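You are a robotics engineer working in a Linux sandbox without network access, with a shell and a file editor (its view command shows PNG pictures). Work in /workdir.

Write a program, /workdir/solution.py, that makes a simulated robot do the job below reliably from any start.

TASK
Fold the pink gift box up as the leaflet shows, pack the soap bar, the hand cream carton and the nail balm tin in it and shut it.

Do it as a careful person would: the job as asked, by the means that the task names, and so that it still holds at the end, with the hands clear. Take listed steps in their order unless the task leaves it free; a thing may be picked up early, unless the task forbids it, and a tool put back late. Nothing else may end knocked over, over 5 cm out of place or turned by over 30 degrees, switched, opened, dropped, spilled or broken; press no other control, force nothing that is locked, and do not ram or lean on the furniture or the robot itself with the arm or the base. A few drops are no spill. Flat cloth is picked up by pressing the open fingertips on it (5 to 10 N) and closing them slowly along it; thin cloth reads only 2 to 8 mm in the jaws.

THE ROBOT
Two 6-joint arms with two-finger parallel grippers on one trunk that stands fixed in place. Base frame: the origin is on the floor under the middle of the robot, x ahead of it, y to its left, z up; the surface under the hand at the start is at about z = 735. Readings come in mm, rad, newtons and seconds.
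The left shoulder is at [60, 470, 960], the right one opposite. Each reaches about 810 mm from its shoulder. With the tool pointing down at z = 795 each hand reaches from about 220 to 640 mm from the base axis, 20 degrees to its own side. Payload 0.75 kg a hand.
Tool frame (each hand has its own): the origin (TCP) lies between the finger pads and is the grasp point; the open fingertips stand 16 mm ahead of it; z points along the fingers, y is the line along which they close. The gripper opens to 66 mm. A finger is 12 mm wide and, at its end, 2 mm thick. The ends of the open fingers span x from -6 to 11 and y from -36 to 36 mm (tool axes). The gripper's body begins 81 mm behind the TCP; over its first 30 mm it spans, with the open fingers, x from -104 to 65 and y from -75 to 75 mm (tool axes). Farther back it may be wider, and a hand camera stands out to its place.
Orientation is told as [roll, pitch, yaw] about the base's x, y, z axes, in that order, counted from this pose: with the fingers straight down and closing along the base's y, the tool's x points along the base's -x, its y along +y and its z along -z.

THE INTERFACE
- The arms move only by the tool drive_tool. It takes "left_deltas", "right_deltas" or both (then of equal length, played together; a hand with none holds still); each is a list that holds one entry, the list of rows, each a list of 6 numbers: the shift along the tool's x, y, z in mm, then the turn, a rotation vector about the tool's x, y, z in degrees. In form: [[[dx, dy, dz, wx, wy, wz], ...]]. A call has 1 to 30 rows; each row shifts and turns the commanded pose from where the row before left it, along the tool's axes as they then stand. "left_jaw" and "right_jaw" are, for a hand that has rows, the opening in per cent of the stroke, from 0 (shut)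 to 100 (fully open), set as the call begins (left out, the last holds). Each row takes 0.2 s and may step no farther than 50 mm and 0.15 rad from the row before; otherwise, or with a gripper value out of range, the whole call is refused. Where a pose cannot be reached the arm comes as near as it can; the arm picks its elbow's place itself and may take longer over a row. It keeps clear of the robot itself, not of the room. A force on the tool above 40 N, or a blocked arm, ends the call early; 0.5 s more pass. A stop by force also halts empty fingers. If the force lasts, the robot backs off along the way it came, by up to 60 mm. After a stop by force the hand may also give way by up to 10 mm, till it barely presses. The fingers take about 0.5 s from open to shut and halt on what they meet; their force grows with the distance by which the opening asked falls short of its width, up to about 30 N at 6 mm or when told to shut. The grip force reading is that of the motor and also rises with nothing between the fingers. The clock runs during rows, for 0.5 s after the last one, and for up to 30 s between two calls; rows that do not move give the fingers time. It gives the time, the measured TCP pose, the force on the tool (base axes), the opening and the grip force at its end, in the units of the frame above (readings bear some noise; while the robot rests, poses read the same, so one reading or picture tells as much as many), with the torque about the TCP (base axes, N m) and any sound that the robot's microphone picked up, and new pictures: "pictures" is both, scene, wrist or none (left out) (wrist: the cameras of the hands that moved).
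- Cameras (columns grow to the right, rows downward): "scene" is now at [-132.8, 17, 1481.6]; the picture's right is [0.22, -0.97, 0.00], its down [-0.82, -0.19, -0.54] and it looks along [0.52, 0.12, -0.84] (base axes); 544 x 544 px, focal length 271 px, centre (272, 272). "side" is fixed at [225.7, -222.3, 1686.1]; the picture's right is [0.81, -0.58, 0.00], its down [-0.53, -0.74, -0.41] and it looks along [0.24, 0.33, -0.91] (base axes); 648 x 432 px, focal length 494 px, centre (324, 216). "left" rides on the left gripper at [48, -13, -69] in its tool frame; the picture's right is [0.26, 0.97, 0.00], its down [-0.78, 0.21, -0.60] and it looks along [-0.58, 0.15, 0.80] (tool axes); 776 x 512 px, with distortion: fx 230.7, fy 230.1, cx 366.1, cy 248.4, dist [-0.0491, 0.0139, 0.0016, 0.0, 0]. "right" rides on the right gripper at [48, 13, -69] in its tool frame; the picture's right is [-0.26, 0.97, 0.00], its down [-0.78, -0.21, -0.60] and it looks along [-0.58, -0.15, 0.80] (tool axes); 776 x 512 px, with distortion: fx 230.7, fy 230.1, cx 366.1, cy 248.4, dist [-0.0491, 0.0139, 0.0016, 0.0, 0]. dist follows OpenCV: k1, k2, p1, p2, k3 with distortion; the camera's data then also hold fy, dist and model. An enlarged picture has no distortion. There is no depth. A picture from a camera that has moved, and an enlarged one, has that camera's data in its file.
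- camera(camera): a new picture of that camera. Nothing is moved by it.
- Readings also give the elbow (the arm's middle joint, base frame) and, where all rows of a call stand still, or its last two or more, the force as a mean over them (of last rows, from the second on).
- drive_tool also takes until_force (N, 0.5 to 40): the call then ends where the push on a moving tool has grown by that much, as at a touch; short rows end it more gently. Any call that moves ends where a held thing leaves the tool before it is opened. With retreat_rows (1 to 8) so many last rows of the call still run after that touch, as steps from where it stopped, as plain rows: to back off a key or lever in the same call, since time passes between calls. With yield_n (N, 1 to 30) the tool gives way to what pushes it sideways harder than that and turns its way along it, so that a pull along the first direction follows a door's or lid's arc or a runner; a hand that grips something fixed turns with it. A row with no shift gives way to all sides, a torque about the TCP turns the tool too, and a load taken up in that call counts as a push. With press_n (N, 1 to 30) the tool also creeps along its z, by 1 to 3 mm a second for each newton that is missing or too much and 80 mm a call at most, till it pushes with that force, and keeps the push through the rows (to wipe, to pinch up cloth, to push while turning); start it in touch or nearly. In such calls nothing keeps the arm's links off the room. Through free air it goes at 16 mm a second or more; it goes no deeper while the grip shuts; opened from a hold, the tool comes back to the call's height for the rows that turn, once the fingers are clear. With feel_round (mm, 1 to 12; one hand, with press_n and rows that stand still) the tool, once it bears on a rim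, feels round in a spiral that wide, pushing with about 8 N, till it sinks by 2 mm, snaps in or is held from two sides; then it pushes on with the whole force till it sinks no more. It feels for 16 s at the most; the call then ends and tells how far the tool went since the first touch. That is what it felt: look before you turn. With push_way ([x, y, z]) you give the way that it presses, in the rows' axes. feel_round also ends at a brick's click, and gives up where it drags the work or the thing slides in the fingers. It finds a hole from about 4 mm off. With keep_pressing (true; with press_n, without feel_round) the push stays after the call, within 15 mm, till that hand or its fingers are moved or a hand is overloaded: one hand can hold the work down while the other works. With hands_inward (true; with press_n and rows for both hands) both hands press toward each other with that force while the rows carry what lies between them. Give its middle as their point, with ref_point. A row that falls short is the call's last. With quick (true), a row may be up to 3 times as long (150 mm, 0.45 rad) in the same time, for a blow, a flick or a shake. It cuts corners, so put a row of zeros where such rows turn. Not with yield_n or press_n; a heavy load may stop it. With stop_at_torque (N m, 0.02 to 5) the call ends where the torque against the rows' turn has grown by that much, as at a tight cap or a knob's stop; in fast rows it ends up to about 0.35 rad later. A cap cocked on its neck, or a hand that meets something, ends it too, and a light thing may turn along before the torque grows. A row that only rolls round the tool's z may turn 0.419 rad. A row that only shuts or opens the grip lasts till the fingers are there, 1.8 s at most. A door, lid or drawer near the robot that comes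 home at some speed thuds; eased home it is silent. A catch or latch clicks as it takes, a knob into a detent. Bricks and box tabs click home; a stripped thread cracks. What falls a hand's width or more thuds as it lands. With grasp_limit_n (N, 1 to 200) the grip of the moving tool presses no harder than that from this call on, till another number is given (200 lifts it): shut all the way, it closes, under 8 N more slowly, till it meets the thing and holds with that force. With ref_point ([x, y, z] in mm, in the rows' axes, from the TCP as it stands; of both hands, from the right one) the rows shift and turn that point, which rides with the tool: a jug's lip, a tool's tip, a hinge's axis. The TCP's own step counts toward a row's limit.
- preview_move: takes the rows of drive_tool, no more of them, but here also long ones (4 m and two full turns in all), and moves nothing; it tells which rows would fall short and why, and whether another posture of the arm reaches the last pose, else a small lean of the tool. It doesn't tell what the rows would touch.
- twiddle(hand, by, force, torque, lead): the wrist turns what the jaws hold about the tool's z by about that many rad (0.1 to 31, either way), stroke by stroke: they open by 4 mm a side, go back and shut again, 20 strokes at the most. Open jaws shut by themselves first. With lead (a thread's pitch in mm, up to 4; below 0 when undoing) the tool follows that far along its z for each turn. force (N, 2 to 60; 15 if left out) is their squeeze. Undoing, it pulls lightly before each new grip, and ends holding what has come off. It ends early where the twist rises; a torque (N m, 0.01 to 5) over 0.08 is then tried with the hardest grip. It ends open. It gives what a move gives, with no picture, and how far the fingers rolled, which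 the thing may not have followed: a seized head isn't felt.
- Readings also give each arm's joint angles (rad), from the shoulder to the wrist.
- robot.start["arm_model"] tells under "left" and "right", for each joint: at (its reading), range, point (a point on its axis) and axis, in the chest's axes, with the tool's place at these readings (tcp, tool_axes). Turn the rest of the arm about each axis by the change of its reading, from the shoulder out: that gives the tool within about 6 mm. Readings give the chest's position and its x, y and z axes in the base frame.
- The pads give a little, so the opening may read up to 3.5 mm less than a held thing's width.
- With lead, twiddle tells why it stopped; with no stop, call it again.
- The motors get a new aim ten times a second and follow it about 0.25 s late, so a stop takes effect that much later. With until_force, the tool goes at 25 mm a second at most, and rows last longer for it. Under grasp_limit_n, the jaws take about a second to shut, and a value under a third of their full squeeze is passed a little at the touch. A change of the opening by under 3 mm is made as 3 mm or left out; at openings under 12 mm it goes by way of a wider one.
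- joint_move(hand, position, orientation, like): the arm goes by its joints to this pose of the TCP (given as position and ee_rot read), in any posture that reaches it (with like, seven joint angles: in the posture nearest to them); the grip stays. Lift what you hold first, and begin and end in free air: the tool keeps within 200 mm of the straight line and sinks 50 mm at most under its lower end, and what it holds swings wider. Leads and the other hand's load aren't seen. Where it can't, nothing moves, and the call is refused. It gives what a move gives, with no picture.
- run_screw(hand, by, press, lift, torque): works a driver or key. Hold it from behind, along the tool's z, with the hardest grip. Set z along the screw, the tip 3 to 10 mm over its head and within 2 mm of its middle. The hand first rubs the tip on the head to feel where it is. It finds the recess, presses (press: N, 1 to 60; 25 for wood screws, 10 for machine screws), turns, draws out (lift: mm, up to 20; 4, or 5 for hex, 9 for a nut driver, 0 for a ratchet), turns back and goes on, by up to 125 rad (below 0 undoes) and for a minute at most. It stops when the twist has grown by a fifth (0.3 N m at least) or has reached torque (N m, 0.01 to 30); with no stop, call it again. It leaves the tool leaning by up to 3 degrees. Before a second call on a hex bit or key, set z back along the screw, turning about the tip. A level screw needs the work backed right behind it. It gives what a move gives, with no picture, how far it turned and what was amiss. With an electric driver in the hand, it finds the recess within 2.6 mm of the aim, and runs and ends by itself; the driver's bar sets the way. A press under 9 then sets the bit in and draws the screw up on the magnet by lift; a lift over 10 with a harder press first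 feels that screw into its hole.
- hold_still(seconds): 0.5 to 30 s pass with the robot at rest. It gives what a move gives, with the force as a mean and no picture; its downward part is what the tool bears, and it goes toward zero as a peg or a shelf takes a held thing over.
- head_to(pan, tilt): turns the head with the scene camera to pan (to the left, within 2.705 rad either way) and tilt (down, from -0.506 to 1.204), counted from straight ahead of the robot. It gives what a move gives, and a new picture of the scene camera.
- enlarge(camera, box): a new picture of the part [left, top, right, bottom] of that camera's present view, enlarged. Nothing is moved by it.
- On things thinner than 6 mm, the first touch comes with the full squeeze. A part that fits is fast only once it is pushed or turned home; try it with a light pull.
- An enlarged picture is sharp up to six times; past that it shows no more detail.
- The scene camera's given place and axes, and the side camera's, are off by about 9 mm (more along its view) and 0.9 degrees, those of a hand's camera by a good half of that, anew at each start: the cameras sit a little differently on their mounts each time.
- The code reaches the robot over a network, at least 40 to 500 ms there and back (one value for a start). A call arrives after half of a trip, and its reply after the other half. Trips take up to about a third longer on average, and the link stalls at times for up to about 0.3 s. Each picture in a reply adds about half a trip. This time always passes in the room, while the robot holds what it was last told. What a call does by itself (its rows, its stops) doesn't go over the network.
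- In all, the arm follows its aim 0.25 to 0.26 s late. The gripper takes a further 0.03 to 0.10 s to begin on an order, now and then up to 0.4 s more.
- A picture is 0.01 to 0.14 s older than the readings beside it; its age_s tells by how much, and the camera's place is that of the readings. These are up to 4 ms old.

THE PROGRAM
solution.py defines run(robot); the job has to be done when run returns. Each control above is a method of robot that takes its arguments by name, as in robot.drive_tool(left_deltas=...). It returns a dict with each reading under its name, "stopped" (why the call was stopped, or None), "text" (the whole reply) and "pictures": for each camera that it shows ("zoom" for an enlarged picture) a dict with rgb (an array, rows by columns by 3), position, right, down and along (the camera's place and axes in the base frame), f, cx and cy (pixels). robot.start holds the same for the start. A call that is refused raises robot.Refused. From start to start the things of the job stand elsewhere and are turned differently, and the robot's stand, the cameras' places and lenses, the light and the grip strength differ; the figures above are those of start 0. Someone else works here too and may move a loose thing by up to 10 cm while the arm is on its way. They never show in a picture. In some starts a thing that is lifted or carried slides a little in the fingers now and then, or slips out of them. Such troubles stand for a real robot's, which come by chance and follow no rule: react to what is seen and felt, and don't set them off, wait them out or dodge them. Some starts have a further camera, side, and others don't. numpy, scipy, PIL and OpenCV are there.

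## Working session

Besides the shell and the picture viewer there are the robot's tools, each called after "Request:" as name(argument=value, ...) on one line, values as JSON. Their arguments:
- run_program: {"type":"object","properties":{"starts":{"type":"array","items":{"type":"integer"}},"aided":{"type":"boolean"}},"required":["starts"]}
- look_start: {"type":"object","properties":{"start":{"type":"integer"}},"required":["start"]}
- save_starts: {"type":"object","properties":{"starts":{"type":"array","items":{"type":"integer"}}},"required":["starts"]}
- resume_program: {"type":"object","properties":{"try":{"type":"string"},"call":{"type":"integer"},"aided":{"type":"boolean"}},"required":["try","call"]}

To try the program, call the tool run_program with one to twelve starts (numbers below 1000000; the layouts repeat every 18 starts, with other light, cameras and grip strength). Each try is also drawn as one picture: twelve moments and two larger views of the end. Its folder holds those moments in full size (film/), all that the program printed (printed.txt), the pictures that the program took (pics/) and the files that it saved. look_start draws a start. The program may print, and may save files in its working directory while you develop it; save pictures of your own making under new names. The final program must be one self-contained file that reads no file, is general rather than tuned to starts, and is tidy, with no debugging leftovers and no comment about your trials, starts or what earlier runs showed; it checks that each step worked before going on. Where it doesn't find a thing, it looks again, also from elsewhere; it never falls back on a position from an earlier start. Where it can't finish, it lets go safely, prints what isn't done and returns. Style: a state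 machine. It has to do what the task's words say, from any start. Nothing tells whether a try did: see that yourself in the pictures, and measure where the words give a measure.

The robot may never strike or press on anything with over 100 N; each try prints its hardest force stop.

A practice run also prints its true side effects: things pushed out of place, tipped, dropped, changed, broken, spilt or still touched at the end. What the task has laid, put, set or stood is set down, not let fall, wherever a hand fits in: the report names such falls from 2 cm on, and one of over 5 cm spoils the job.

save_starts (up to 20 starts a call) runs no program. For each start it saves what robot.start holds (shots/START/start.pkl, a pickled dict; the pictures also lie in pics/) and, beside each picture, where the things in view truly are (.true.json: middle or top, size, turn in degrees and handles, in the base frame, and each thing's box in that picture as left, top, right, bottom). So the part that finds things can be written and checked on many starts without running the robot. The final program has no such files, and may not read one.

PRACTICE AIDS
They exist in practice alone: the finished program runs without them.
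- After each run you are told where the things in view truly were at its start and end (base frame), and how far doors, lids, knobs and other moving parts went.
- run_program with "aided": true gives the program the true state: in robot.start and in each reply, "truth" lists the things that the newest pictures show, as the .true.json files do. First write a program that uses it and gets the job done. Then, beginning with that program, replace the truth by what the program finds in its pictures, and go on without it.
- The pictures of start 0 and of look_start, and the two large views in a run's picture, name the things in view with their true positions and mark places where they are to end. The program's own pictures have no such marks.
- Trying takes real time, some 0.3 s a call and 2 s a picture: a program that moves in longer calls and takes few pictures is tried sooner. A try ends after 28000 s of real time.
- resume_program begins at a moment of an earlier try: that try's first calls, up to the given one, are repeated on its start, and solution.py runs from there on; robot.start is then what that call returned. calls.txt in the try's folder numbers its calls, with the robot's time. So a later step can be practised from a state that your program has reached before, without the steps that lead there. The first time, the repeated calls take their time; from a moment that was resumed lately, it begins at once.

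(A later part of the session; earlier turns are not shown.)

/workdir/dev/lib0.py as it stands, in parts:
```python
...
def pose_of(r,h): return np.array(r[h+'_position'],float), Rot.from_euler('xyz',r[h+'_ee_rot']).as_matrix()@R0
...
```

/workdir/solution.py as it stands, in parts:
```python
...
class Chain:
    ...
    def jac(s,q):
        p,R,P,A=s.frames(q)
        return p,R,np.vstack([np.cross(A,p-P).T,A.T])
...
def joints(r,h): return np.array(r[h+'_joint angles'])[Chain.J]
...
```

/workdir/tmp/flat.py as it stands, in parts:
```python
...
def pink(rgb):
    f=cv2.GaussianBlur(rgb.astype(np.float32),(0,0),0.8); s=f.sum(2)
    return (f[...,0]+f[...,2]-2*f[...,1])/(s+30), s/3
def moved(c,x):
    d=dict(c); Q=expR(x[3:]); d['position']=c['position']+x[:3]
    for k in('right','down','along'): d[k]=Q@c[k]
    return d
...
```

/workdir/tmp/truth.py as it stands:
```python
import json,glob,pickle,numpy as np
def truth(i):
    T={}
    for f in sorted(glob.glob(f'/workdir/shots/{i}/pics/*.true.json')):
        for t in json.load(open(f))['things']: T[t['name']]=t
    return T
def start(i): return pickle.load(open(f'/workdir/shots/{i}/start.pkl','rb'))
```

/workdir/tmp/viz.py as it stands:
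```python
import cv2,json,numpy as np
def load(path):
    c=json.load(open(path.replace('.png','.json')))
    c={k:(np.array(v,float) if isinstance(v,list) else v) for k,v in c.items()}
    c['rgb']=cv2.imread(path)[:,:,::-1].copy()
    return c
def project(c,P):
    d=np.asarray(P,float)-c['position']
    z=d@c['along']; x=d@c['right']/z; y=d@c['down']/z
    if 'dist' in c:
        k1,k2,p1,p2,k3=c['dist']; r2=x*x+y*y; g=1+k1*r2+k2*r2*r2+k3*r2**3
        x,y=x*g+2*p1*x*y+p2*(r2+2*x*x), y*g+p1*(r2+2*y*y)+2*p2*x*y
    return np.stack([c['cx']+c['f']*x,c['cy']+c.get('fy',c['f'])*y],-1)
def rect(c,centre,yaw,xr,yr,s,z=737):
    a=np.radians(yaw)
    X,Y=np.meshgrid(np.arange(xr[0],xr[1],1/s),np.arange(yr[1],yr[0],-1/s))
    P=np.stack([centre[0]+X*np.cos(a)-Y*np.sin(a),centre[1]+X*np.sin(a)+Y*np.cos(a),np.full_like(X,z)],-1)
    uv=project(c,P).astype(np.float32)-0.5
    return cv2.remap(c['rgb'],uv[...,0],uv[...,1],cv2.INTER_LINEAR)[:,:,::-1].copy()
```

View /workdir/tmp/a.png

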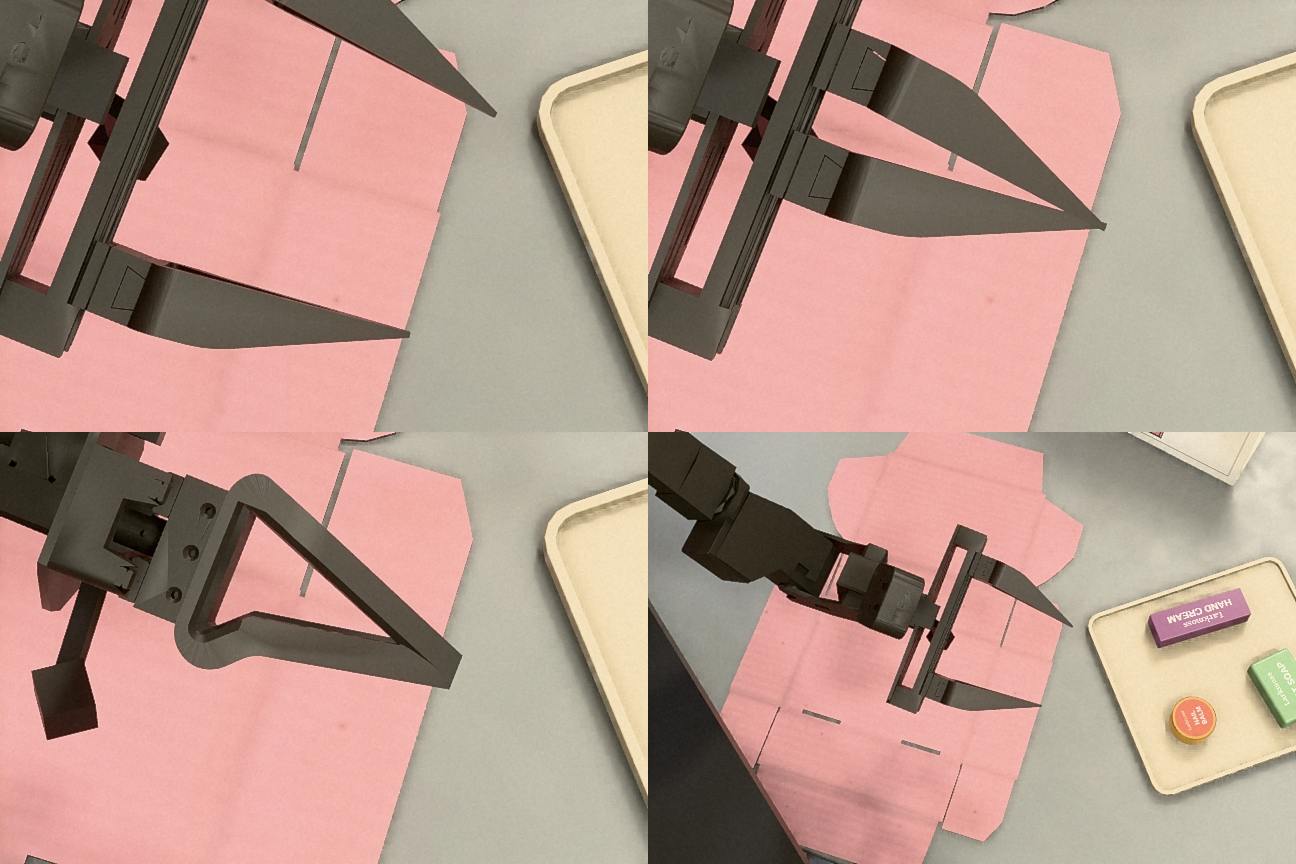

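View /workdir/tmp/b.png

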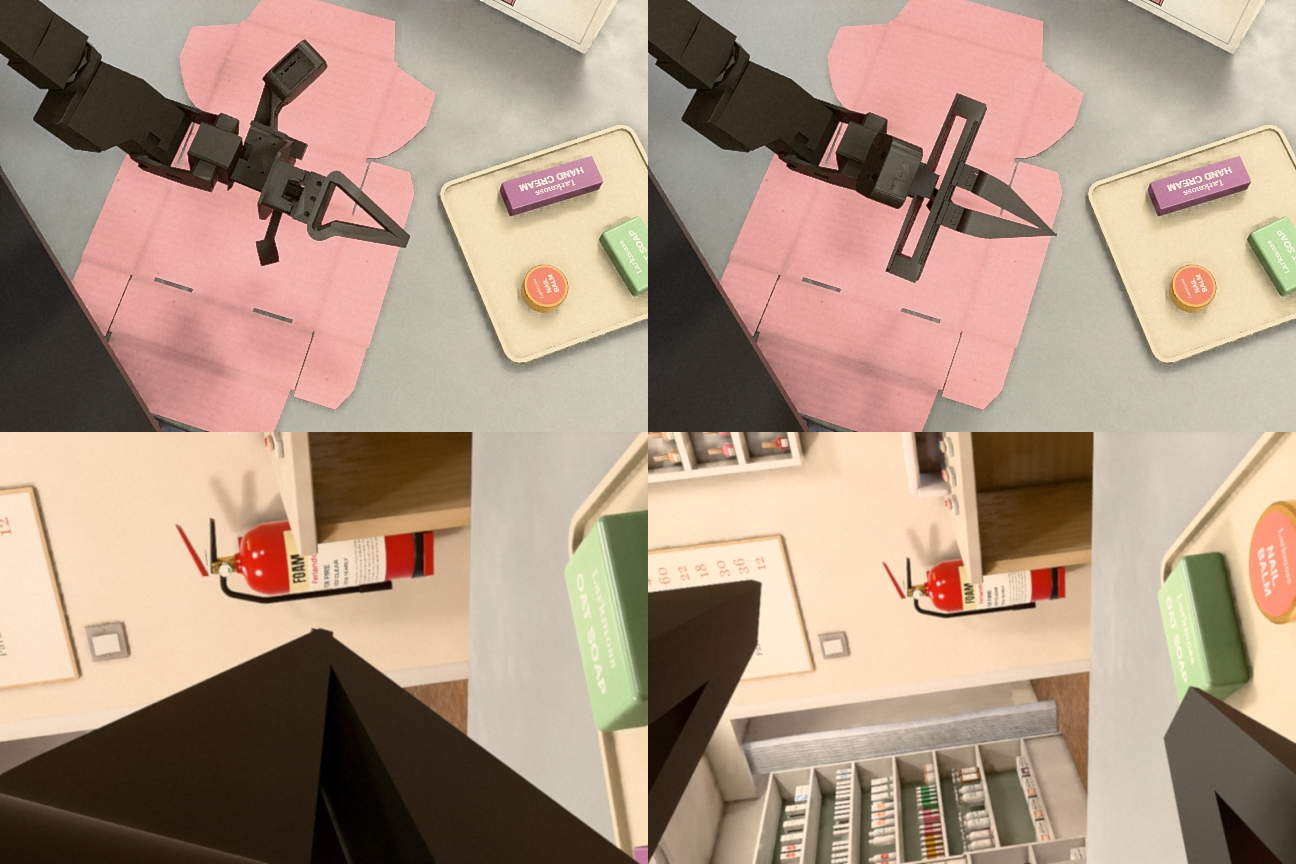

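```bash
cd /workdir; cat > tmp/fing.py <<'E'
exec(open('tmp/flat.py').read())
from truth import *
from scipy.spatial import ConvexHull
F0=np.array([-1.2,8.2,-0.3,1.7,0.377,0.24,0.08,0.46,0.377,0.24])
def fverts(F,s,g=66,L=34):
    x0,x1,y0,t,a0,a1,bi,bo,c0,c1=F
    return np.array([(x,s*(g/2+y),z) for x,y,z in [(x0,y0,16),(x1,y0,16),(x0,y0+t,16),(x1,y0+t,16),(x0-a0*L,y0+bi*L,16-L),(x1+a1*L,y0+bi*L,16-L),(x0-c0*L,y0+t+bo*L,16-L),(x1+c1*L,y0+t+bo*L,16-L)]])
def toolcam(c,h):
    s=1 if h=='left' else -1; d=dict(c); d['position']=np.array([47.5,-12.6*s,-69.4])
    r=np.array([0.256*s,0.9667,0]); a=np.array([-0.5778,0.153*s,0.8017]); a/=np.linalg.norm(a); r-=a*(r@a); r/=np.linalg.norm(r)
    d['right']=r; d['along']=a; d['down']=np.cross(a,r); return d
def sil(c,F):
    out=[]
    for s in(1,-1):
        u=project(c,fverts(F,s)); v=ConvexHull(u).vertices
        for a,b in zip(v,np.roll(v,-1)):
            if a>3 and b>3: continue
            L=np.linalg.norm(u[a]-u[b])
            if L<5: continue
            for t in np.linspace(2/L,1-2/L,int(min(12,L/2.5))): out.append((s,a,b,t))
    return np.array(out)
def silp(c,F,S):
    W={s:fverts(F,s) for s in(1,-1)}
    A=np.array([W[s][int(a)] for s,a,b,t in S]);B=np.array([W[s][int(b)] for s,a,b,t in S]); t=S[:,3:]
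    u=project(c,A*(1-t)+B*t); d=project(c,A*(1-t-.01)+B*(t+.01))-u; d/=np.linalg.norm(d,axis=1)[:,None]
    return u,np.c_[d[:,1],-d[:,0]]
def fmatch(br,u,n,rad):
    t=np.arange(-rad-3,rad+3.01,0.5); g=u[:,None]+t[None,:,None]*n[:,None]-0.5
    b=map_coordinates(br,[g[...,1],g[...,0]],order=1,mode='nearest')
    sc=b[:,8:-4]-b[:,4:-8]; sc[b[:,:-12]>100]=0
    k=sc.argmax(1); r=np.arange(len(k)); ok=(sc[r,k]>25)&(k>0)&(k<sc.shape[1]-1)
    k=np.clip(k,1,sc.shape[1]-2); a0,a1,a2=sc[r,k-1],sc[r,k],sc[r,k+1]
    return ok,u+(t[6:-6][k]+0.5*np.clip(0.5*(a0-a2)/(a0-2*a1+a2-1e-9),-1,1))[:,None]*n
def ffit(c,F):
    br=pink(c['rgb'])[1]; x=np.zeros(6)
    for rad in(30,20,10,4,3):
        S=sil(moved(c,x),F); u,n=silp(moved(c,x),F,S); ok,m=fmatch(br,u,n,rad)
        f=lambda x:np.r_[((silp(moved(c,x),F,S[ok])[0]-m[ok])*n[ok]).sum(1),x[:3]/10,x[3:]/0.01]
        r=least_squares(f,x,loss='soft_l1' if rad>6 else 'cauchy',f_scale=max(0.5,rad/8),x_scale=[1,1,1,.005,.005,.005]); x=r.x
    return x,r.fun[:-6],(S[ok],m[ok],n[ok])
if __name__=='__main__':
    cs=[]
    for i in range(18):
        s=start(i)
        for h in('left','right'):
            c=s['pictures'][h]; p,R=pose_of(s,h)
            if i==0: print(R.T@c['right'],R.T@c['along'])
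            cs.append((i,h,toolcam(c,h)))
    F=F0.copy()
    for it in range(2):
        O=[ffit(c,F) for i,h,c in cs]
        def res(z):
            F=F0+z[:10]; X=z[10:].reshape(-1,6)
            return np.r_[np.concatenate([((silp(moved(c,x),F,o[2][0])[0]-o[2][1])*o[2][2]).sum(1) for (i,h,c),o,x in zip(cs,O,X)]),(X/[10,10,10,.02,.02,.02]).ravel(),z[:10]/np.array([.1,.1,.2,.1,.02,.02,.02,.02,.1,.1])]
        from scipy.sparse import lil_matrix
        n=[len(o[1]) for o in O]; z=np.r_[F-F0,np.concatenate([o[0] for o in O])]
        sp=lil_matrix((sum(n)+len(z),len(z)),dtype=int); sp[:,:10]=1; o=0
        for i,k in enumerate(n): sp[o:o+k,10+6*i:16+6*i]=1; sp[sum(n)+6*i:sum(n)+6*i+6,10+6*i:16+6*i]=1; o+=k
        r=least_squares(res,z,jac_sparsity=sp,loss='soft_l1',f_scale=0.5,x_scale='jac',max_nfev=30,tr_options=dict(atol=1e-10,btol=1e-10))
        F=F0+r.x[:10]; print(F.round(3).tolist(),np.median(np.abs(r.fun)))
    O=[ffit(c,F) for i,h,c in cs]
    for (i,h,c),o in zip(cs,O):
        if i in(0,2,5): print(i,h,len(o[1]),np.median(np.abs(o[1])).round(2),o[0][:3],np.degrees(o[0][3:]))
    X=np.array([o[0] for o in O]); print(X.mean(0),X.std(0),[round(np.median(np.abs(o[1])),2) for o in O])
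E
time python3 tmp/fing.py
```

```text
[0.26 0.97 0.  ] [-0.58  0.15  0.8 ]
[-0.26  0.97  0.  ] [-0.58 -0.15  0.8 ]
[-1.342, 8.319, -0.439, 1.708, 0.355, 0.24, 0.096, 0.434, 0.377, 0.205] 0.09194297672794208
[-1.372, 8.335, -0.419, 1.707, 0.35, 0.24, 0.095, 0.43, 0.377, 0.206] 0.0839391752348076
0 left 63 0.06 [ 3.98 -0.73 -6.82] [-0.15  0.18  0.14]
0 right 62 0.08 [ 1.11 -0.79  9.04] [ 0.12  0.08 -0.17]
2 left 62 0.06 [ 7.97 -4.1  -7.54] [-0.03  0.01 -0.53]
2 right 63 0.07 [-4.42 -4.51  1.68] [ 0.09 -0.17 -0.23]
5 left 68 0.09 [-7.46  4.13  7.06] [-0.07  0.23 -0.14]
5 right 63 0.07 [ 5.73 -4.71  0.66] [-0.    0.34  0.41]
[ 0.6  -0.4   0.12  0.    0.   -0.  ] [4.56 2.83 4.9  0.   0.   0.01] [np.float64(0.06), np.float64(0.08), np.float64(0.11), np.float64(0.07), np.float64(0.06), np.float64(0.07), np.float64(0.11), np.float64(0.08), np.float64(0.07), np.float64(0.07), np.float64(0.09), np.float64(0.07), np.float64(0.09), np.float64(0.13), np.float64(0.07), np.float64(0.05), np.float64(0.07), np.float64(0.09), np.float64(0.12), np.float64(0.06), np.float64(0.08), np.float64(0.06), np.float64(0.07), np.float64(0.07), np.float64(0.14), np.float64(0.1), np.float64(0.09), np.float64(0.07), np.float64(0.06), np.float64(0.08), np.float64(0.08), np.float64(0.07), np.float64(0.07), np.float64(0.08), np.float64(0.06), np.float64(0.09)]
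real	0m22.959s
user	0m22.138s
sys	0m0.539s
```

```bash
cd /workdir; mkdir -p src; cat > src/a_base.py <<'E'
import cv2
import numpy as np
from scipy.ndimage import map_coordinates
from scipy.optimize import least_squares
from scipy.spatial import ConvexHull
from scipy.spatial.transform import Rotation

TABLE = 735.0
SIDES = ("left", "right")
UP = np.array([0.0, 0.0, 1.0])
TOOL_DOWN = np.diag([-1.0, 1.0, -1.0])


class Trouble(Exception):
    """A step could not be done."""


def vec(*values):
    return np.array(values, float)


def unit(v):
    return np.asarray(v, float) / np.linalg.norm(v, axis=-1, keepdims=True)


def cross(a, b):
    return vec(a[1] * b[2] - a[2] * b[1], a[2] * b[0] - a[0] * b[2], a[0] * b[1] - a[1] * b[0])


def rot(w):
    return cv2.Rodrigues(np.array(w, float))[0]


def rotvec(R):
    s = 0.5 * vec(R[2, 1] - R[1, 2], R[0, 2] - R[2, 0], R[1, 0] - R[0, 1])
    sine, cosine = np.linalg.norm(s), 0.5 * (np.trace(R) - 1)
    if cosine < -0.9:
        return Rotation.from_matrix(R).as_rotvec()
    return s if sine < 1e-9 else s / sine * np.arctan2(sine, cosine)


def turn(axis, degrees):
    return rot(unit(axis) * np.radians(degrees))


def sind(degrees):
    return np.sin(np.radians(degrees))


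def cosd(degrees):
    return np.cos(np.radians(degrees))


class Pose:
    """A rigid placement: position p in mm and rotation R."""

    def __init__(self, p=(0, 0, 0), R=None):
        self.p = np.array(p, float)
        self.R = np.eye(3) if R is None else np.array(R, float)

    def __matmul__(self, other):
        return Pose(self.p + self.R @ other.p, self.R @ other.R)

    def __call__(self, points):
        return np.asarray(points, float) @ self.R.T + self.p

    def inv(self):
        return Pose(-self.R.T @ self.p, self.R.T)

    def shifted(self, shift):
        return Pose(self.p + shift, self.R)

    def nudged(self, twist):
        return Pose(self.p + twist[:3], rot(twist[3:]) @ self.R)

    def twist_to(self, other):
        return np.r_[other.p - self.p, rotvec(other.R @ self.R.T)]


class View:
    """A picture with its lens and its place (axes: right, down, along)."""

    def __init__(self, picture, pose=None):
        self.rgb = picture["rgb"]
        self.size = self.rgb.shape[1::-1]
        self.focal = vec(picture["f"], picture.get("fy", picture["f"]))
        self.centre = vec(picture["cx"], picture["cy"])
        self.dist = picture.get("dist")
        axes = np.c_[picture["right"], picture["down"], picture["along"]]
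        self.pose = pose or Pose(picture["position"], Rotation.from_matrix(axes).as_matrix())
        smooth = cv2.GaussianBlur(self.rgb.astype(np.float32), (0, 0), 0.8)
        self.smooth = smooth
        self.light = smooth.mean(2)
        self.pink = (smooth[..., 0] + smooth[..., 2] - 2 * smooth[..., 1]) / (3 * self.light + 30)

    def project(self, points, pose=None):
        pose = pose or self.pose
        local = (np.asarray(points, float) - pose.p) @ pose.R
        xy = local[..., :2] / np.maximum(local[..., 2:], 1.0)
        if self.dist is not None:
            k1, k2, p1, p2, _ = self.dist
            x, y = xy[..., 0], xy[..., 1]
            r2 = x * x + y * y
            gain = 1 + k1 * r2 + k2 * r2 * r2
            xy = np.stack([x * gain + 2 * p1 * x * y + p2 * (r2 + 2 * x * x),
                           y * gain + 2 * p2 * x * y + p1 * (r2 + 2 * y * y)], -1)
        return xy * self.focal + self.centre

    def shows(self, points, pose=None, margin=2):
        pose = pose or self.pose
        local = (np.asarray(points, float) - pose.p) @ pose.R
        uv = self.project(points, pose)
        ahead = np.linalg.norm(local, axis=-1) < 2.6 * local[..., 2]
        return ahead & (uv > margin).all(-1) & (uv < np.array(self.size) - margin).all(-1)

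    @staticmethod
    def sample(image, uv):
        return map_coordinates(image, [uv[..., 1] - 0.5, uv[..., 0] - 0.5], order=1, mode="nearest")
E
cat > src/b_arm.py <<'E'


# ---------------------------------------------------------------- arms

TIP = vec(3.5, 0, 16)
FULL_GAP = 66.0
JOINTS = [0, 1, 3, 4, 5, 6]
STIFFNESS = vec(100, 55, 55, 15, 30, 10) * 1000.0
FRICTION_LAG = vec(3, 13, 9, 3, 5, 2) / 1000.0
ERROR_SPREAD = np.r_[[0.03] * 6, [8.0] * 3, [0.006] * 3, [0.004] * 4, [0.6] * 3, [0.005] * 3]


class Arm:
    """Kinematics of one arm, the errors of its readings and the friction lag of its joints."""

    def __init__(self, side, start):
        model = start["arm_model"][side]
        chest = Pose(start["chest position"], np.array(start["chest axes"]).T)
        self.side = side
        self.sign = 1 if side == "left" else -1
        self.zero = np.array(model["at"])[JOINTS]
        self.limits = np.array(model["range"])[JOINTS]
        self.pivots = chest(np.array(model["point"])[JOINTS])
        self.axes = unit(np.array(model["axis"])[JOINTS] @ chest.R.T)
        self.tool = chest @ Pose(model["tcp"], Rotation.from_matrix(np.array(model["tool_axes"]).T).as_matrix())
        self.errors = np.zeros(len(ERROR_SPREAD))
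        self.mount = None
        self.sightings = []
        self.lag = np.array([-FRICTION_LAG, FRICTION_LAG])
        self.jaw = FULL_GAP
        self.read(start)
        self.rebase(self.reading)

    def read(self, reply):
        self.q = np.array(reply[self.side + "_joint angles"])[JOINTS]
        R = Rotation.from_euler("xyz", reply[self.side + "_ee_rot"]).as_matrix() @ TOOL_DOWN
        self.reading = Pose(reply[self.side + "_position"], R)
        self.gap = reply[self.side + "_finger_gap"]
        self.force = np.array(reply[self.side + "_wrist_force"])

    def rebase(self, aim):
        """Takes note of the pose from which the next rows count."""
        self.aim = aim
        self.q_aim = self.solve(aim, self.q, true=False)[0]
        self.q_goal = self.q.copy()
        self.heading = np.zeros(6)
        self.push = np.zeros(3)

    def frames(self, q):
        R, t = np.eye(3), np.zeros(3)
        pivots, axes = np.empty((6, 3)), np.empty((6, 3))
        for i in range(6):
            pivots[i], axes[i] = R @ self.pivots[i] + t, R @ self.axes[i]
            step = rot(self.axes[i] * (q[i] - self.zero[i]))
            t = t + R @ (self.pivots[i] - step @ self.pivots[i])
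            R = R @ step
        return Pose(t, R) @ self.tool, pivots, axes

    def jacobian(self, q):
        pose, pivots, axes = self.frames(q)
        return pose, np.vstack([np.cross(axes, pose.p - pivots).T, axes.T])

    def true_pose(self, q=None, errors=None):
        """Where the tool is at these joint readings, after offsets, sag and the stand's shift."""
        q = self.q if q is None else q
        errors = self.errors if errors is None else errors
        _, pivots, axes = self.frames(q)
        weight_at = pivots[5] * 0.9 + 0.1 * self.frames(q)[0].p
        levers = np.cross(weight_at - pivots[1:5], -UP)
        sag = (levers * axes[1:5]).sum(1) / vec(150, 150, 50, 50)
        pose = self.frames(q + errors[:6] + np.r_[0, errors[12:16] * sag, 0])[0]
        stand = rot(errors[9:12])
        return Pose(self.pivots[1] + errors[6:9] + stand @ (pose.p - self.pivots[1]), stand @ pose.R)

    def camera_pose(self, q=None, errors=None):
        errors = self.errors if errors is None else errors
        return self.true_pose(q, errors) @ self.mount.nudged(errors[16:])

    def solve(self, goal, q, true=True):
        """Joint readings for a pose, and by how many mm they miss it."""
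        weights = vec(1, 1, 1, 200, 200, 200)
        q = np.array(q, float)
        for _ in range(40):
            pose, J = self.jacobian(q)
            miss = (self.true_pose(q) if true else pose).twist_to(goal) * weights
            if np.abs(miss).max() < 0.03:
                break
            J = J * weights[:, None]
            step = np.linalg.solve(J.T @ J + 4 * np.eye(6), J.T @ miss)
            q = np.clip(q + step * min(1, 0.4 / np.abs(step).max()), self.limits[:, 0], self.limits[:, 1])
        return q, np.linalg.norm(miss)

    def calibrate(self):
        """Fits the errors to the camera poses that were measured against the flat blank."""
        def misfit(x):
            errors = x * ERROR_SPREAD
            parts = [weight @ self.camera_pose(q, errors).twist_to(pose) for q, pose, weight in self.sightings]
            return np.concatenate(parts + [x])
        fit = least_squares(misfit, self.errors / ERROR_SPREAD, loss="soft_l1", f_scale=2.0, max_nfev=12)
        self.errors = fit.x * ERROR_SPREAD
        return np.sqrt((fit.fun[:-len(ERROR_SPREAD)].reshape(-1, 6) ** 2).mean(1))

    def aims(self, path, pushes):
        """Joint aims that lead the path by the friction lag and press with the given forces."""
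        aims, at, heading = [], self.q_goal.copy(), self.heading.copy()
        for q, push in zip(path, pushes):
            moving = np.abs(q - at) > 0.0012
            heading = np.where(moving, np.sign(q - at), heading)
            at = np.where(moving, q, at)
            lead = self.lag.mean(0) + heading * (self.lag[1] - self.lag[0]) / 2
            aims.append(q + lead + self.jacobian(q)[1][:3].T @ push / STIFFNESS)
        self.q_goal, self.heading, self.push = at, heading, np.array(pushes[-1], float)
        return aims

    def learn_lag(self, before):
        """After a free move: how far each joint that ran stayed behind its aim."""
        for i in np.flatnonzero((self.q - before) * self.heading > 0.003):
            way = int(self.heading[i] > 0)
            self.lag[way, i] += 0.5 * np.clip(self.q_aim[i] - self.q[i] - self.lag[way, i], -0.012, 0.012)
E
cat > src/c_motion.py <<'E'


# ---------------------------------------------------------------- motion

def tool_pose(point, R, at=TIP):
    """The tool pose that puts the tool's point `at` on `point`."""
    return Pose(np.asarray(point, float) - R @ at, R)


class Motion:
    """Turns paths of true tool poses into the robot's rows."""

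    def __init__(self, robot):
        self.robot = robot
        self.arms = {side: Arm(side, robot.start) for side in SIDES}
        self.reply = robot.start

    def note(self, reply):
        self.reply = reply
        for arm in self.arms.values():
            arm.read(reply)
        return reply

    def line(self, arm, poses, speed, q=None):
        """Joint readings along straight pieces through the poses, `speed` mm a row at the fingertips."""
        q = arm.q_goal if q is None else q
        here, path = arm.true_pose(q), []
        for goal in poses:
            start, end, w = here(TIP), goal(TIP), rotvec(goal.R @ here.R.T)
            count = int(max(1, np.ceil(np.linalg.norm(end - start) / speed), np.ceil(np.linalg.norm(w) * 200 / max(speed, 10))))
            for share in np.arange(1, count + 1) / count:
                q, miss = arm.solve(tool_pose(start + (end - start) * share, rot(w * share) @ here.R), q)
                if miss > 3:
                    raise Trouble(f"the {arm.side} hand can't reach {np.round(end)}")
                path.append(q)
            here = goal
        return path

    def play(self, paths, pushes=None, jaws=None, rest=1, free=False, **options):
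        """Runs joint paths of one or both arms together; pushes are forces in N, one or one a row."""
        pushes, jaws = pushes or {}, jaws or {}
        paths = {**{arm: [] for arm in jaws}, **paths}
        count = max(1, max(map(len, paths.values())) + rest)
        before, aims = {}, {}
        for arm, path in paths.items():
            path = list(path) + [path[-1] if len(path) else arm.q_goal] * (count - len(path))
            push = np.atleast_2d(pushes.get(arm, arm.push))
            push = np.vstack([push, np.repeat(push[-1:], count - len(push), 0)])
            before[arm], aims[arm] = arm.q, [arm.q_aim] + arm.aims(path, push)
        rows = {arm: [] for arm in paths}
        for i in range(count):
            ends = {arm: (arm.frames(q[i])[0].twist_to(arm.frames(q[i + 1])[0]), q[i + 1] - q[i]) for arm, q in aims.items()}
            parts = int(max(max(np.linalg.norm(t[:3]) / 44, np.linalg.norm(t[3:]) / 0.13, np.abs(d).max() / 0.16) for t, d in ends.values())) + 1
            for arm, q in aims.items():
                for part in range(1, parts + 1):
                    pose = arm.frames(q[i] + (q[i + 1] - q[i]) * part / parts)[0]
                    step = arm.aim.inv() @ pose
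                    rows[arm].append(np.r_[step.p, np.degrees(rotvec(step.R))].tolist())
                    arm.aim = pose
        for arm in paths:
            arm.q_aim = aims[arm][-1]
        for first in range(0, len(next(iter(rows.values()))), 30):
            call = {arm.side + "_deltas": [rows[arm][first:first + 30]] for arm in paths}
            for arm, gap in jaws.items():
                call[arm.side + "_jaw"] = float(np.clip(100 * gap / FULL_GAP, 0, 100))
                arm.jaw = gap
            reply = self.note(self.robot.drive_tool(**call, **options))
            if reply["stopped"] or "out of reach" in reply["text"]:
                print("HALT", reply["stopped"], [l for l in reply["text"].split("\n") if "reach" in l])
                for arm in paths:
                    arm.rebase(arm.reading)
                return False
        for arm in paths:
            if free and not arm.push.any():
                arm.learn_lag(before[arm])
        return True

    def move(self, arm, *poses, speed=20, push=None, jaw=None, rest=1, free=False, **options):
        path = self.line(arm, poses, speed)
        if free and path and speed > 8:
            last = path[-2] if len(path) > 1 else arm.q_goal
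            path[-1:] = [last + (path[-1] - last) * share for share in (0.55, 0.85, 1.0)]
        return self.play({arm: path}, None if push is None else {arm: push}, None if jaw is None else {arm: jaw},
                         rest, free, **options)

    def swing(self, goals, jaws=None):
        """Moves by the joints, which passes the wrist's awkward postures smoothly."""
        paths = {}
        for arm, q in goals.items():
            count = int(np.abs((q - arm.q_goal) * vec(1.6, 1.6, 1.3, 0.8, 0.8, 0.8)).max() / 0.075) + 3
            shares = 0.5 - 0.5 * np.cos(np.pi * np.arange(1, count + 1) / count)
            paths[arm] = [arm.q_goal + (q - arm.q_goal) * share for share in shares]
        return self.play(paths, {arm: np.zeros(3) for arm in goals}, jaws, free=True)

    def settle(self, arm, goal, within=1.2, tries=4):
        """Corrects a free hand until its fingertips read close to the goal."""
        q = arm.solve(goal, arm.q)[0]
        for _ in range(tries):
            if np.linalg.norm(arm.true_pose()(TIP) - goal(TIP)) < within:
                break
            arm.q_goal = arm.q.copy()
            self.play({arm: [(q + arm.q) / 2, q]}, free=True)
        return np.linalg.norm(arm.true_pose()(TIP) - goal(TIP))

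    def posture(self, arm, goal):
        """Joint readings for a pose with the elbow up and the wrist bent down, or None."""
        reach = goal(vec(0, 0, -200)) - arm.pivots[1]
        q = vec(0, 0.4, 1.6, 0, 1.0, 0)
        q[0] = -arm.sign * np.arctan2(reach[1], reach[0])
        roll = rotvec(arm.frames(q)[0].R.T @ rot(self.lean(arm.frames(q)[0].R[:, 2], goal.R[:, 2])).T @ goal.R)[2]
        q[5] = np.clip(roll * (arm.frames(q)[2][5] @ arm.frames(q)[0].R[:, 2]), -3.0, 3.0)
        q, miss = arm.solve(goal, q)
        return q if miss < 0.5 else None

    @staticmethod
    def lean(a, b):
        axis = cross(a, b)
        return axis / max(np.linalg.norm(axis), 1e-9) * np.arccos(np.clip(a @ b, -1, 1))
E
cat > src/d_finger.py <<'E'


# ---------------------------------------------------------------- fingers in the hand cameras

def finger_corners(finger, gap=FULL_GAP, length=34.0):
    """Corners of the last `length` mm of a finger (+1 or -1) in the tool frame, the tip's four first."""
    tip = [(x, y, 0) for y in (-0.42, 1.29) for x in (-1.37, 8.33)]
    flare = [(-0.35, 0.095), (0.24, 0.095), (-0.377, 0.43), (0.206, 0.43)]
    root = [(x + dx * length, y + dy * length, -length) for (x, y, _), (dx, dy) in zip(tip, flare)]
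    return (np.array(tip + root) + (0, gap / 2, 16)) * (1, finger, 1)


def steepest(profile, offsets):
    """Per row: the height and the interpolated place of the profile's peak."""
    best = profile.argmax(1)
    rows, k = np.arange(len(best)), np.clip(best, 1, profile.shape[1] - 2)
    before, peak, after = profile[rows, k - 1], profile[rows, k], profile[rows, k + 1]
    fine = np.clip(0.5 * (before - after) / np.minimum(before - 2 * peak + after, -1e-9), -1, 1)
    return np.where(best == k, peak, 0), offsets[k] + fine * (offsets[1] - offsets[0])


def find_mount(picture, sign):
    """The hand camera's pose in the tool frame, from the outline of the open fingers."""
    along = unit(vec(-0.5778, 0.153 * sign, 0.8017))
    right = unit(cross(cross(along, vec(0.256 * sign, 0.9667, 0)), along))
    nominal = Pose((47.5, -12.6 * sign, -69.4), np.c_[right, cross(along, right), along])
    view, x = View(picture, nominal), np.zeros(6)
    for radius in (36, 24, 12, 6, 3, 3):
        pose, points, normals = nominal.nudged(x), [], []
        for corners in (finger_corners(1), finger_corners(-1)):
            uv = view.project(corners, pose)
            hull = ConvexHull(uv).vertices
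            for a, b in zip(hull, np.roll(hull, -1)):
                length = np.linalg.norm(uv[b] - uv[a])
                if min(a, b) < 4 and length > 5:
                    for share in np.linspace(2 / length, 1 - 2 / length, int(min(12, length / 2.5))):
                        points.append(corners[a] + (corners[b] - corners[a]) * share)
                        normals.append((uv[b] - uv[a])[::-1] * (1, -1) / length)
        points, normals = np.array(points), np.array(normals)
        offsets = np.arange(-radius - 3, radius + 3.1, 0.5)
        uv = view.project(points, pose)
        light = view.sample(view.light, uv[:, None] + offsets[:, None] * normals[:, None])
        rise, shift = steepest((light[:, 8:-4] - light[:, 4:-8]) * (light[:, :-12] < 100), offsets[6:-6])
        seen = rise > 20
        edges = uv + shift[:, None] * normals

        def misfit(x):
            across = ((view.project(points, nominal.nudged(x)) - edges) * normals).sum(1)
            return np.r_[across[seen], x[:3] / 10, x[3:] / 0.015]
        fit = least_squares(misfit, x, loss="soft_l1" if radius > 6 else "cauchy", f_scale=max(0.5, radius / 8),
                            x_scale=[1, 1, 1, 0.005, 0.005, 0.005])
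        x = fit.x
    return nominal.nudged(x), (np.abs(fit.fun[:-6]) < 0.7).sum() / len(points)
E
cat > src/e_box.py <<'E'


# ---------------------------------------------------------------- the blank
# Box frame: origin on the table under the floor's middle, x to the right, y toward the lid.

CARD = 1.5
HALF_X, HALF_Y, HEIGHT = 86.0, 59.5, 52.0


def both_halves(half):
    return half + [(-x, y) for x, y in reversed(half)]


def make_panels():
    """name: (parent, a point of the hinge, the hinge's axis, outline in the flat blank)."""
    panels = {
        "floor": (None, None, None, both_halves([(86, -59.5), (86, 59.5)])),
        "front": ("floor", (0, -59.5), (-1, 0), both_halves([(86, -111.5), (86, -59.5)])),
        "rim": ("front", (0, -111.5), (-1, 0), both_halves([(84.4, -116.2), (84.4, -111.5)])),
        "inner": ("rim", (0, -116.2), (-1, 0), both_halves([(31, -167.1), (33, -169.2), (63, -169.2), (65, -167.1),
                                                             (82, -167.1), (84.4, -116.2)])),
        "back": ("floor", (0, 59.5), (1, 0), both_halves([(86, 59.5), (86, 111.5)])),
        "lid": ("back", (0, 111.5), (1, 0), both_halves([(82.6, 111.5), (82.6, 224)])),
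        "flap": ("lid", (0, 224), (1, 0), both_halves([(78.5, 224), (66.6, 269.3)])),
    }
    for side, s in (("left", -1), ("right", 1)):
        def mirrored(outline, sy=1):
            return [(s * x, sy * y) for x, y in outline][::s * sy]
        ear = [(88, 57.2), (137.2, 57.2), (137.3, 96.2), (127.3, 116.4), (88, 116.4)]
        wing = [(82.6, 117.2), (92.5, 119.9), (100.4, 125.2), (107.6, 132.9), (115.9, 144.4), (127.6, 167.3),
                (127.6, 203), (82.6, 220.5)]
        wall = [(86, -57.2), (138.5, -57.2), (138.5, 57.2), (86, 57.2)]
        panels[side] = ("floor", (s * 86, 0), (0, -s), mirrored(wall))
        panels[side + " front ear"] = (side, (0, -57.2), (-1, 0), mirrored(ear, -1))
        panels[side + " back ear"] = (side, (0, 57.2), (1, 0), mirrored(ear))
        panels[side + " wing"] = ("lid", (s * 82.6, 0), (0, -s), mirrored(wing))
    return panels


PANELS = make_panels()
OUTLINE = np.array(both_halves([
    (31, -167.1), (33, -169.2), (63, -169.2), (65, -167.1), (82, -167.1), (84.4, -116.6), (88, -116.4),
    (127.3, -116.4), (137.3, -96.2), (137.2, -57), (138.5, -57), (138.5, 57), (137.2, 57), (137.3, 96.2),
    (127.3, 116.4), (88, 116.4), (82.6, 117.2), (92.5, 119.9), (100.4, 125.2), (107.6, 132.9), (115.9, 144.4),
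    (127.6, 167.3), (127.6, 203), (82.6, 220.5), (78.5, 224), (66.6, 269.3)]))


def outline_samples(polygon, step=4.0):
    """Points along a counter-clockwise polygon, clear of its corners, with the edges' directions."""
    points, directions = [], []
    for a, b in zip(polygon, np.roll(polygon, -1, 0)):
        length = np.linalg.norm(b - a)
        if length > 8:
            for share in np.linspace(2.5 / length, 1 - 2.5 / length, max(2, int(length / step))):
                points.append(a + (b - a) * share)
                directions.append((b - a) / length)
    return np.array(points), np.array(directions)


def box_pose(x, y, yaw):
    return Pose((x, y, TABLE), turn(UP, yaw))


def fit_flat(view, box, radii):
    """The camera's pose from the flat blank's outline: pose, weight matrix, number of edge points met."""
    flat, directions = outline_samples(OUTLINE)
    points = box(np.c_[flat, np.full(len(flat), CARD)])
    onward = points + np.c_[directions, np.zeros(len(flat))] @ box.R.T
    x = np.zeros(6)
    for radius in radii:
        pose = view.pose.nudged(x)
        uv = view.project(points, pose)
        normals = unit(view.project(onward, pose) - uv + 1e-9)[:, ::-1] * (-1, 1)
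        offsets = np.arange(-radius - 4, radius + 4.1, 0.5)
        lines = uv[:, None] + offsets[:, None] * normals[:, None]
        pink, light = view.sample(view.pink, lines), view.sample(view.light, lines)
        drop = (pink[:, 4:-12] + pink[:, 6:-10] - pink[:, 10:-6] - pink[:, 12:-4]) / 2
        drop[(light[:, 16:] < 80) | (light[:, :-16] < 80)] = 0
        strength, shift = steepest(drop, offsets[8:-8])
        seen = (strength > 0.025) & view.shows(points, pose, radius + 4)
        edges = uv + shift[:, None] * normals

        def misfit(x):
            across = ((view.project(points[seen], view.pose.nudged(x)) - edges[seen]) * normals[seen]).sum(1)
            return np.r_[across, x[:3] / 30, x[3:] / 0.1]
        fit = least_squares(misfit, x, loss="soft_l1" if radius > 6 else "cauchy", f_scale=max(0.5, radius / 8),
                            x_scale=[1, 1, 1, 0.005, 0.005, 0.005])
        x = fit.x
    spread = 0.25 * np.linalg.inv(fit.jac.T @ fit.jac) + np.diag([0.3] * 3 + [0.001] * 3) ** 2
    return view.pose.nudged(x), np.linalg.cholesky(np.linalg.inv(spread)).T, int((np.abs(fit.fun[:-6]) < 1).sum())
E
cat > dev/devkit.py <<'E'


import pickle
np.set_printoptions(suppress=True,linewidth=200,precision=1)
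NAMES={'pink gift box left side':'left','pink gift box right side':'right','pink gift box front wall':'front','pink gift box wall top':'rim','pink gift box inner wall':'inner','pink gift box back wall':'back','pink gift box lid':'lid','pink gift box lid flap':'flap','pink gift box left lid wing':'left wing','pink gift box right lid wing':'right wing','pink gift box left front ear':'left front ear','pink gift box right front ear':'right front ear','pink gift box left back ear':'left back ear','pink gift box right back ear':'right back ear'}
def true_box(reply):
    T={t['name']:t for t in reply.get('truth',[])}
    ang={NAMES[n]:t['now'] for n,t in T.items() if n in NAMES}
    b=T.get('pink gift box')
    return b,ang
def tool_R(box,yaw,lean_to=0,lean=0):
    "yaw 0: tool x toward box -y; fingers point toward box azimuth lean_to by lean"
    R=turn(vec(sind(lean_to),-cosd(lean_to),0),lean)@turn(UP,yaw+90)@TOOL_DOWN
    return box.R@R
class Dev(Motion):
    def __init__(s,robot):
        super().__init__(robot); s.L=s.arms['left']; s.R=s.arms['right']; s.out=open('out.txt','w')
    def say(s,*a): print(*a,file=s.out); s.out.flush()
    def park_q(s,arm): return s.posture(arm,Pose((330,arm.sign*400,980),TOOL_DOWN))
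    def calib(s):
        for arm in s.arms.values():
            arm.mount,q=find_mount(s.robot.start['pictures'][arm.side],arm.sign)
        b,_=true_box(s.robot.start); P=np.array(POSES); k=np.argmin(np.abs(P[:,:2]-b['centre'][:2]).sum(1))
        s.box=box=box_pose(P[k,0],P[k,1],np.degrees(P[k,2]))
        s.swing({a:s.park_q(a) for a in s.arms.values()})
        for arm in s.arms.values():
            d=np.degrees(np.arctan2(*(box.p-arm.pivots[1])[1::-1]))-np.degrees(P[k,2])
            for (x,y,z),yaw,lt,ln in (((0,110,190),0,d,15),((-arm.sign*30,70,110),-50*arm.sign,d,20),((arm.sign*10,90,120),50*arm.sign,d+60,25),((-arm.sign*50,60,110),0,d-60,25),((0,130,100),0,d,10)):
                q=s.posture(arm,tool_pose(box((x,y,z)),tool_R(box,yaw,lt,ln)))
                if q is None or q[4]<0.25: s.say('skip',arm.side,x,y,z,q); continue
                s.swing({arm:q})
                v=View(s.robot.camera(camera=arm.side)['pictures'][arm.side],arm.camera_pose())
                pose,W,n=fit_flat(v,box,(30,20,12,6,3,3))
                arm.sightings.append((arm.q,pose,W)); e=arm.calibrate()
                s.say(arm.side,n,v.pose.twist_to(pose)[:3],e,(arm.q-q)*1000)
            s.swing({arm:s.park_q(arm)})
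            s.say((arm.errors/ERROR_SPREAD),arm.lag*1000)
    def dump(s):
        print('STATE',{a.side:dict(errors=a.errors.round(5).tolist(),mount=[a.mount.p.round(2).tolist(),rotvec(a.mount.R).round(5).tolist()],lag=a.lag.round(4).tolist(),aim=[a.aim.p.round(2).tolist(),rotvec(a.aim.R).round(5).tolist()]) for a in s.arms.values()},file=open('state.txt','w'))
    def tip(s,arm,at=TIP): return s.box.inv()(arm.true_pose()(at))
E
python3 - <<'E'
import numpy as np
open('/workdir/dev/devkit.py','a').write('POSES='+str(np.load('/workdir/tmp/poses.npy').round(4).tolist())+'\n')
E
cat > dev/e5.py <<'E'
def run(robot):
    m=Dev(robot); m.calib(); box=m.box; L=m.L
    log=[]
    for arm,yaw,lt,ln in((m.L,0,0,0),(m.R,0,150,25)):
        R=tool_R(box,yaw,lt,ln)
        m.swing({arm:m.posture(arm,tool_pose(box((0,20,60)),R))},{arm:0})
        for p in((0,20,30),(20,20,10),(20,0,10),(-10,10,15),(0,20,6)):
            g=tool_pose(box(p),R); m.move(arm,g,free=True); a=m.tip(arm)-p
            n=[]
            for k in range(3):
                m.settle(arm,g,0.8,1); n.append(m.tip(arm)-p)
            m.say(p,a,*n)
        g=tool_pose(box((0,20,1.5)),R)
        m.move(arm,g,speed=2)
        for F in((0,0,0),(0,0,-2),(0,0,-4),(0,0,-6),(0,0,-9),(0,0,-12),(3,0,-12),(-3,0,-12),(0,3,-12),(0,-3,-12),(0,0,-12),(0,0,-6),(0,0,0)):
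            m.move(arm,push=np.linspace(arm.push,F,3),rest=4)
            m.say(F,'tip',m.tip(arm),'F',arm.force,'dq',(arm.q_aim-arm.q)*1000)
            log.append((arm.side,F,arm.q,arm.q_aim,arm.force,m.reply[arm.side+'_wrist_torque'],arm.jacobian(arm.q)[1]))
            if F in((0,0,-2),(0,0,-12)):
                r=robot.camera(camera=arm.side); v=View(r['pictures'][arm.side],arm.camera_pose())
                pose,W,n=fit_flat(v,box,(12,6,3,3)); m.say('   seen tip',box.inv()((pose@arm.mount.inv())(TIP)),n,np.degrees(v.pose.twist_to(pose)[3:]),true_box(r)[0])
        m.move(arm,tool_pose(box((0,20,120)),R),free=True)
        m.swing({arm:m.park_q(arm)})
    pickle.dump(log,open('log.pkl','wb'))
E
cat > mk.sh <<'E'
#!/bin/bash
cat src/[a-e]_*.py dev/devkit.py "$@" > solution.py; python3 -m py_compile solution.py
E
chmod +x mk.sh; ./mk.sh dev/e5.py
```

```text
(no output)
```

Request:
run_program(starts=[5], aided=true)

```text
start 5: the program ran to its end; ended at 177 s after 92 calls; force stops 13, the hardest at 54 N; side effects: none; picture: runs/007_start5/film.png
truly, at the start (base frame, mm): pink gift box middle [344.0, 34.0, 736.0], turned -71.0 degrees; soap bar middle [568.0, -235.0, 749.0], turned 152.0 degrees; pink gift box inside top [345.0, 34.0, 737.0], turned -71.0 degrees; hand cream carton middle [470.0, -223.0, 749.0], turned -126.0 degrees; nail balm tin middle [517.0, -309.0, 748.0], turned 146.0 degrees; gift goods tray middle [513.0, -252.0, 739.0], turned 146.0 degrees; pink gift box back wall middle [425.0, 62.0, 736.0], turned to -0.0 degrees (shut 90.0, open 0.0); pink gift box front wall middle [263.0, 6.0, 736.0], turned to -0.0 degrees (shut 90.0, open 0.0); pink gift box left side middle [307.0, 140.0, 736.0], turned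 to -0.0 degrees (shut 90.0, open 0.0); pink gift box wall top middle [236.0, -4.0, 736.0], turned to -0.0 degrees (shut 90.0, open 0.0); pink gift box left back ear middle [387.0, 167.0, 736.0], turned to 0.0 degrees (shut 90.0, open 0.0); pink gift box right side middle [380.0, -72.0, 736.0], turned to -0.0 degrees (shut 90.0, open 0.0); pink gift box left front ear middle [225.0, 111.0, 736.0], turned to -0.0 degrees (shut 90.0, open 0.0); pink gift box right back ear middle [460.0, -44.0, 736.0], turned to 0.0 degrees (shut 90.0, open 0.0); pink gift box inner wall middle [209.0, -13.0, 736.0], turned to -0.0 degrees (shut 90.0, open 0.0); pink gift box right front ear middle [298.0, -100.0, 736.0], turned to -0.0 degrees (shut 90.0, open 0.0)
truly, at the end (base frame, mm): pink gift box middle [326.0, 29.0, 736.0], turned -71.0 degrees; soap bar middle [568.0, -235.0, 749.0], turned 152.0 degrees; pink gift box inside top [328.0, 29.0, 737.0], turned -71.0 degrees; hand cream carton middle [470.0, -223.0, 749.0], turned -126.0 degrees; nail balm tin middle [517.0, -309.0, 748.0], turned 146.0 degrees; gift goods tray middle [513.0, -252.0, 739.0], turned 146.0 degrees; pink gift box left back ear middle [372.0, 162.0, 736.0], turned to 0.1 degrees (shut 90.0, open 0.0); pink gift box left lid wing middle [456.0, 180.0, 736.0], turned to 0.0 degrees (shut 90.0, open 0.0); pink gift box left side middle [291.0, 135.0, 736.0], turned to 0.1 degrees (shut 90.0, open 0.0); pink gift box right front ear middle [280.0, -104.0, 736.0], turned to 0.1 degrees (shut 90.0, open 0.0); pink gift box right side middle [362.0, -77.0, 736.0], turned to 0.2 degrees (shut 90.0, open 0.0); pink gift box left front ear middle [209.0, 108.0, 736.0], turned to 0.1 degrees (shut 90.0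, open 0.0); pink gift box back wall middle [408.0, 56.0, 736.0], turned to -0.0 degrees (shut 90.0, open 0.0); pink gift box lid middle [485.0, 82.0, 736.0], turned to 0.0 degrees (shut 90.0, open 0.0); pink gift box right back ear middle [443.0, -50.0, 736.0], turned to 0.0 degrees (shut 90.0, open 0.0); pink gift box lid flap middle [559.0, 107.0, 736.0], turned to 0.0 degrees (shut 90.0, open 0.0)
truly, parts that move: pink gift box back wall turns from 90 (shut) to 0 (open) degrees: -0 at the start, -0 to 0.1 on the way, -0 at the end; pink gift box front wall turns from 90 (shut) to 0 (open) degrees: -0 at the start, -0 to 0.1 on the way, 0 at the end; pink gift box left side turns from 90 (shut) to 0 (open) degrees: -0 at the start, -0 to 0.1 on the way, 0.1 at the end; pink gift box wall top turns from 90 (shut) to 0 (open) degrees: -0 at the start, -0 to -0 on the way, 0 at the end; pink gift box left back ear turns from 90 (shut) to 0 (open) degrees: 0 at the start, 0 to 0.1 on the way, 0.1 at the end; pink gift box right side turns from 90 (shut) to 0 (open) degrees: -0 at the start, -0 to 0.2 on the way, 0.2 at the end; pink gift box left front ear turns from 90 (shut) to 0 (open) degrees: -0 at the start, -0 to 0.1 on the way, 0.1 at the end; pink gift box right back ear turns from 90 (shut) to 0 (open) degrees: 0 at the start, 0 to 0 on the way, 0 at the end
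HALT stopped in row 4 (left hand): the force on the tool passed its limit at 43 N (the readings are from after the stop); the commanded pose is now the measured one []
HALT stopped in row 4 (left hand): the force on the tool passed its limit at 54 N (the readings are from after the stop); the commanded pose is now the measured one []
HALT stopped in row 4 (left hand): the force on the tool passed its limit at 53 N (the readings are from after the stop); the commanded pose is now the measured one []
HALT stopped in row 6 (left hand): the force on the tool passed its limit at 49 N (the readings are from after the stop); the commanded pose is now the measured one []
HALT stopped in row 6 (left hand): the force on the tool passed its limit at 48 N (the readings are from after the stop); the commanded pose is now the measured one []
HALT stopped in row 4 (left hand): the force on the tool passed its limit at 48 N (the readings are from after the stop); the commanded pose is now the measured one []
HALT stopped in row 4 (left hand): the force on the tool passed its limit at 44 N (the readings are from after the stop); the commanded pose is now the measured one []
HALT stopped in row 3 (right hand): the force on the tool passed its limit at 46 N (the readings are from after the stop); the commanded pose is now the measured one []
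HALT stopped in row 6 (right hand): the force on the tool passed its limit at 48 N (the readings are from after the stop); the commanded pose is now the measured one []
HALT stopped in row 6 (right hand): the force on the tool passed its limit at 51 N (the readings are from after the stop); the commanded pose is now the measured one []
HALT stopped in row 6 (right hand): the force on the tool passed its limit at 45 N (the readings are from after the stop); the commanded pose is now the measured one []
HALT stopped in row 6 (right hand): the force on the tool passed its limit at 52 N (the readings are from after the stop); the commanded pose is now the measured one []
HALT stopped in row 6 (right hand): the force on the tool passed its limit at 44 N (the readings are from after the stop); the commanded pose is now the measured one []
```

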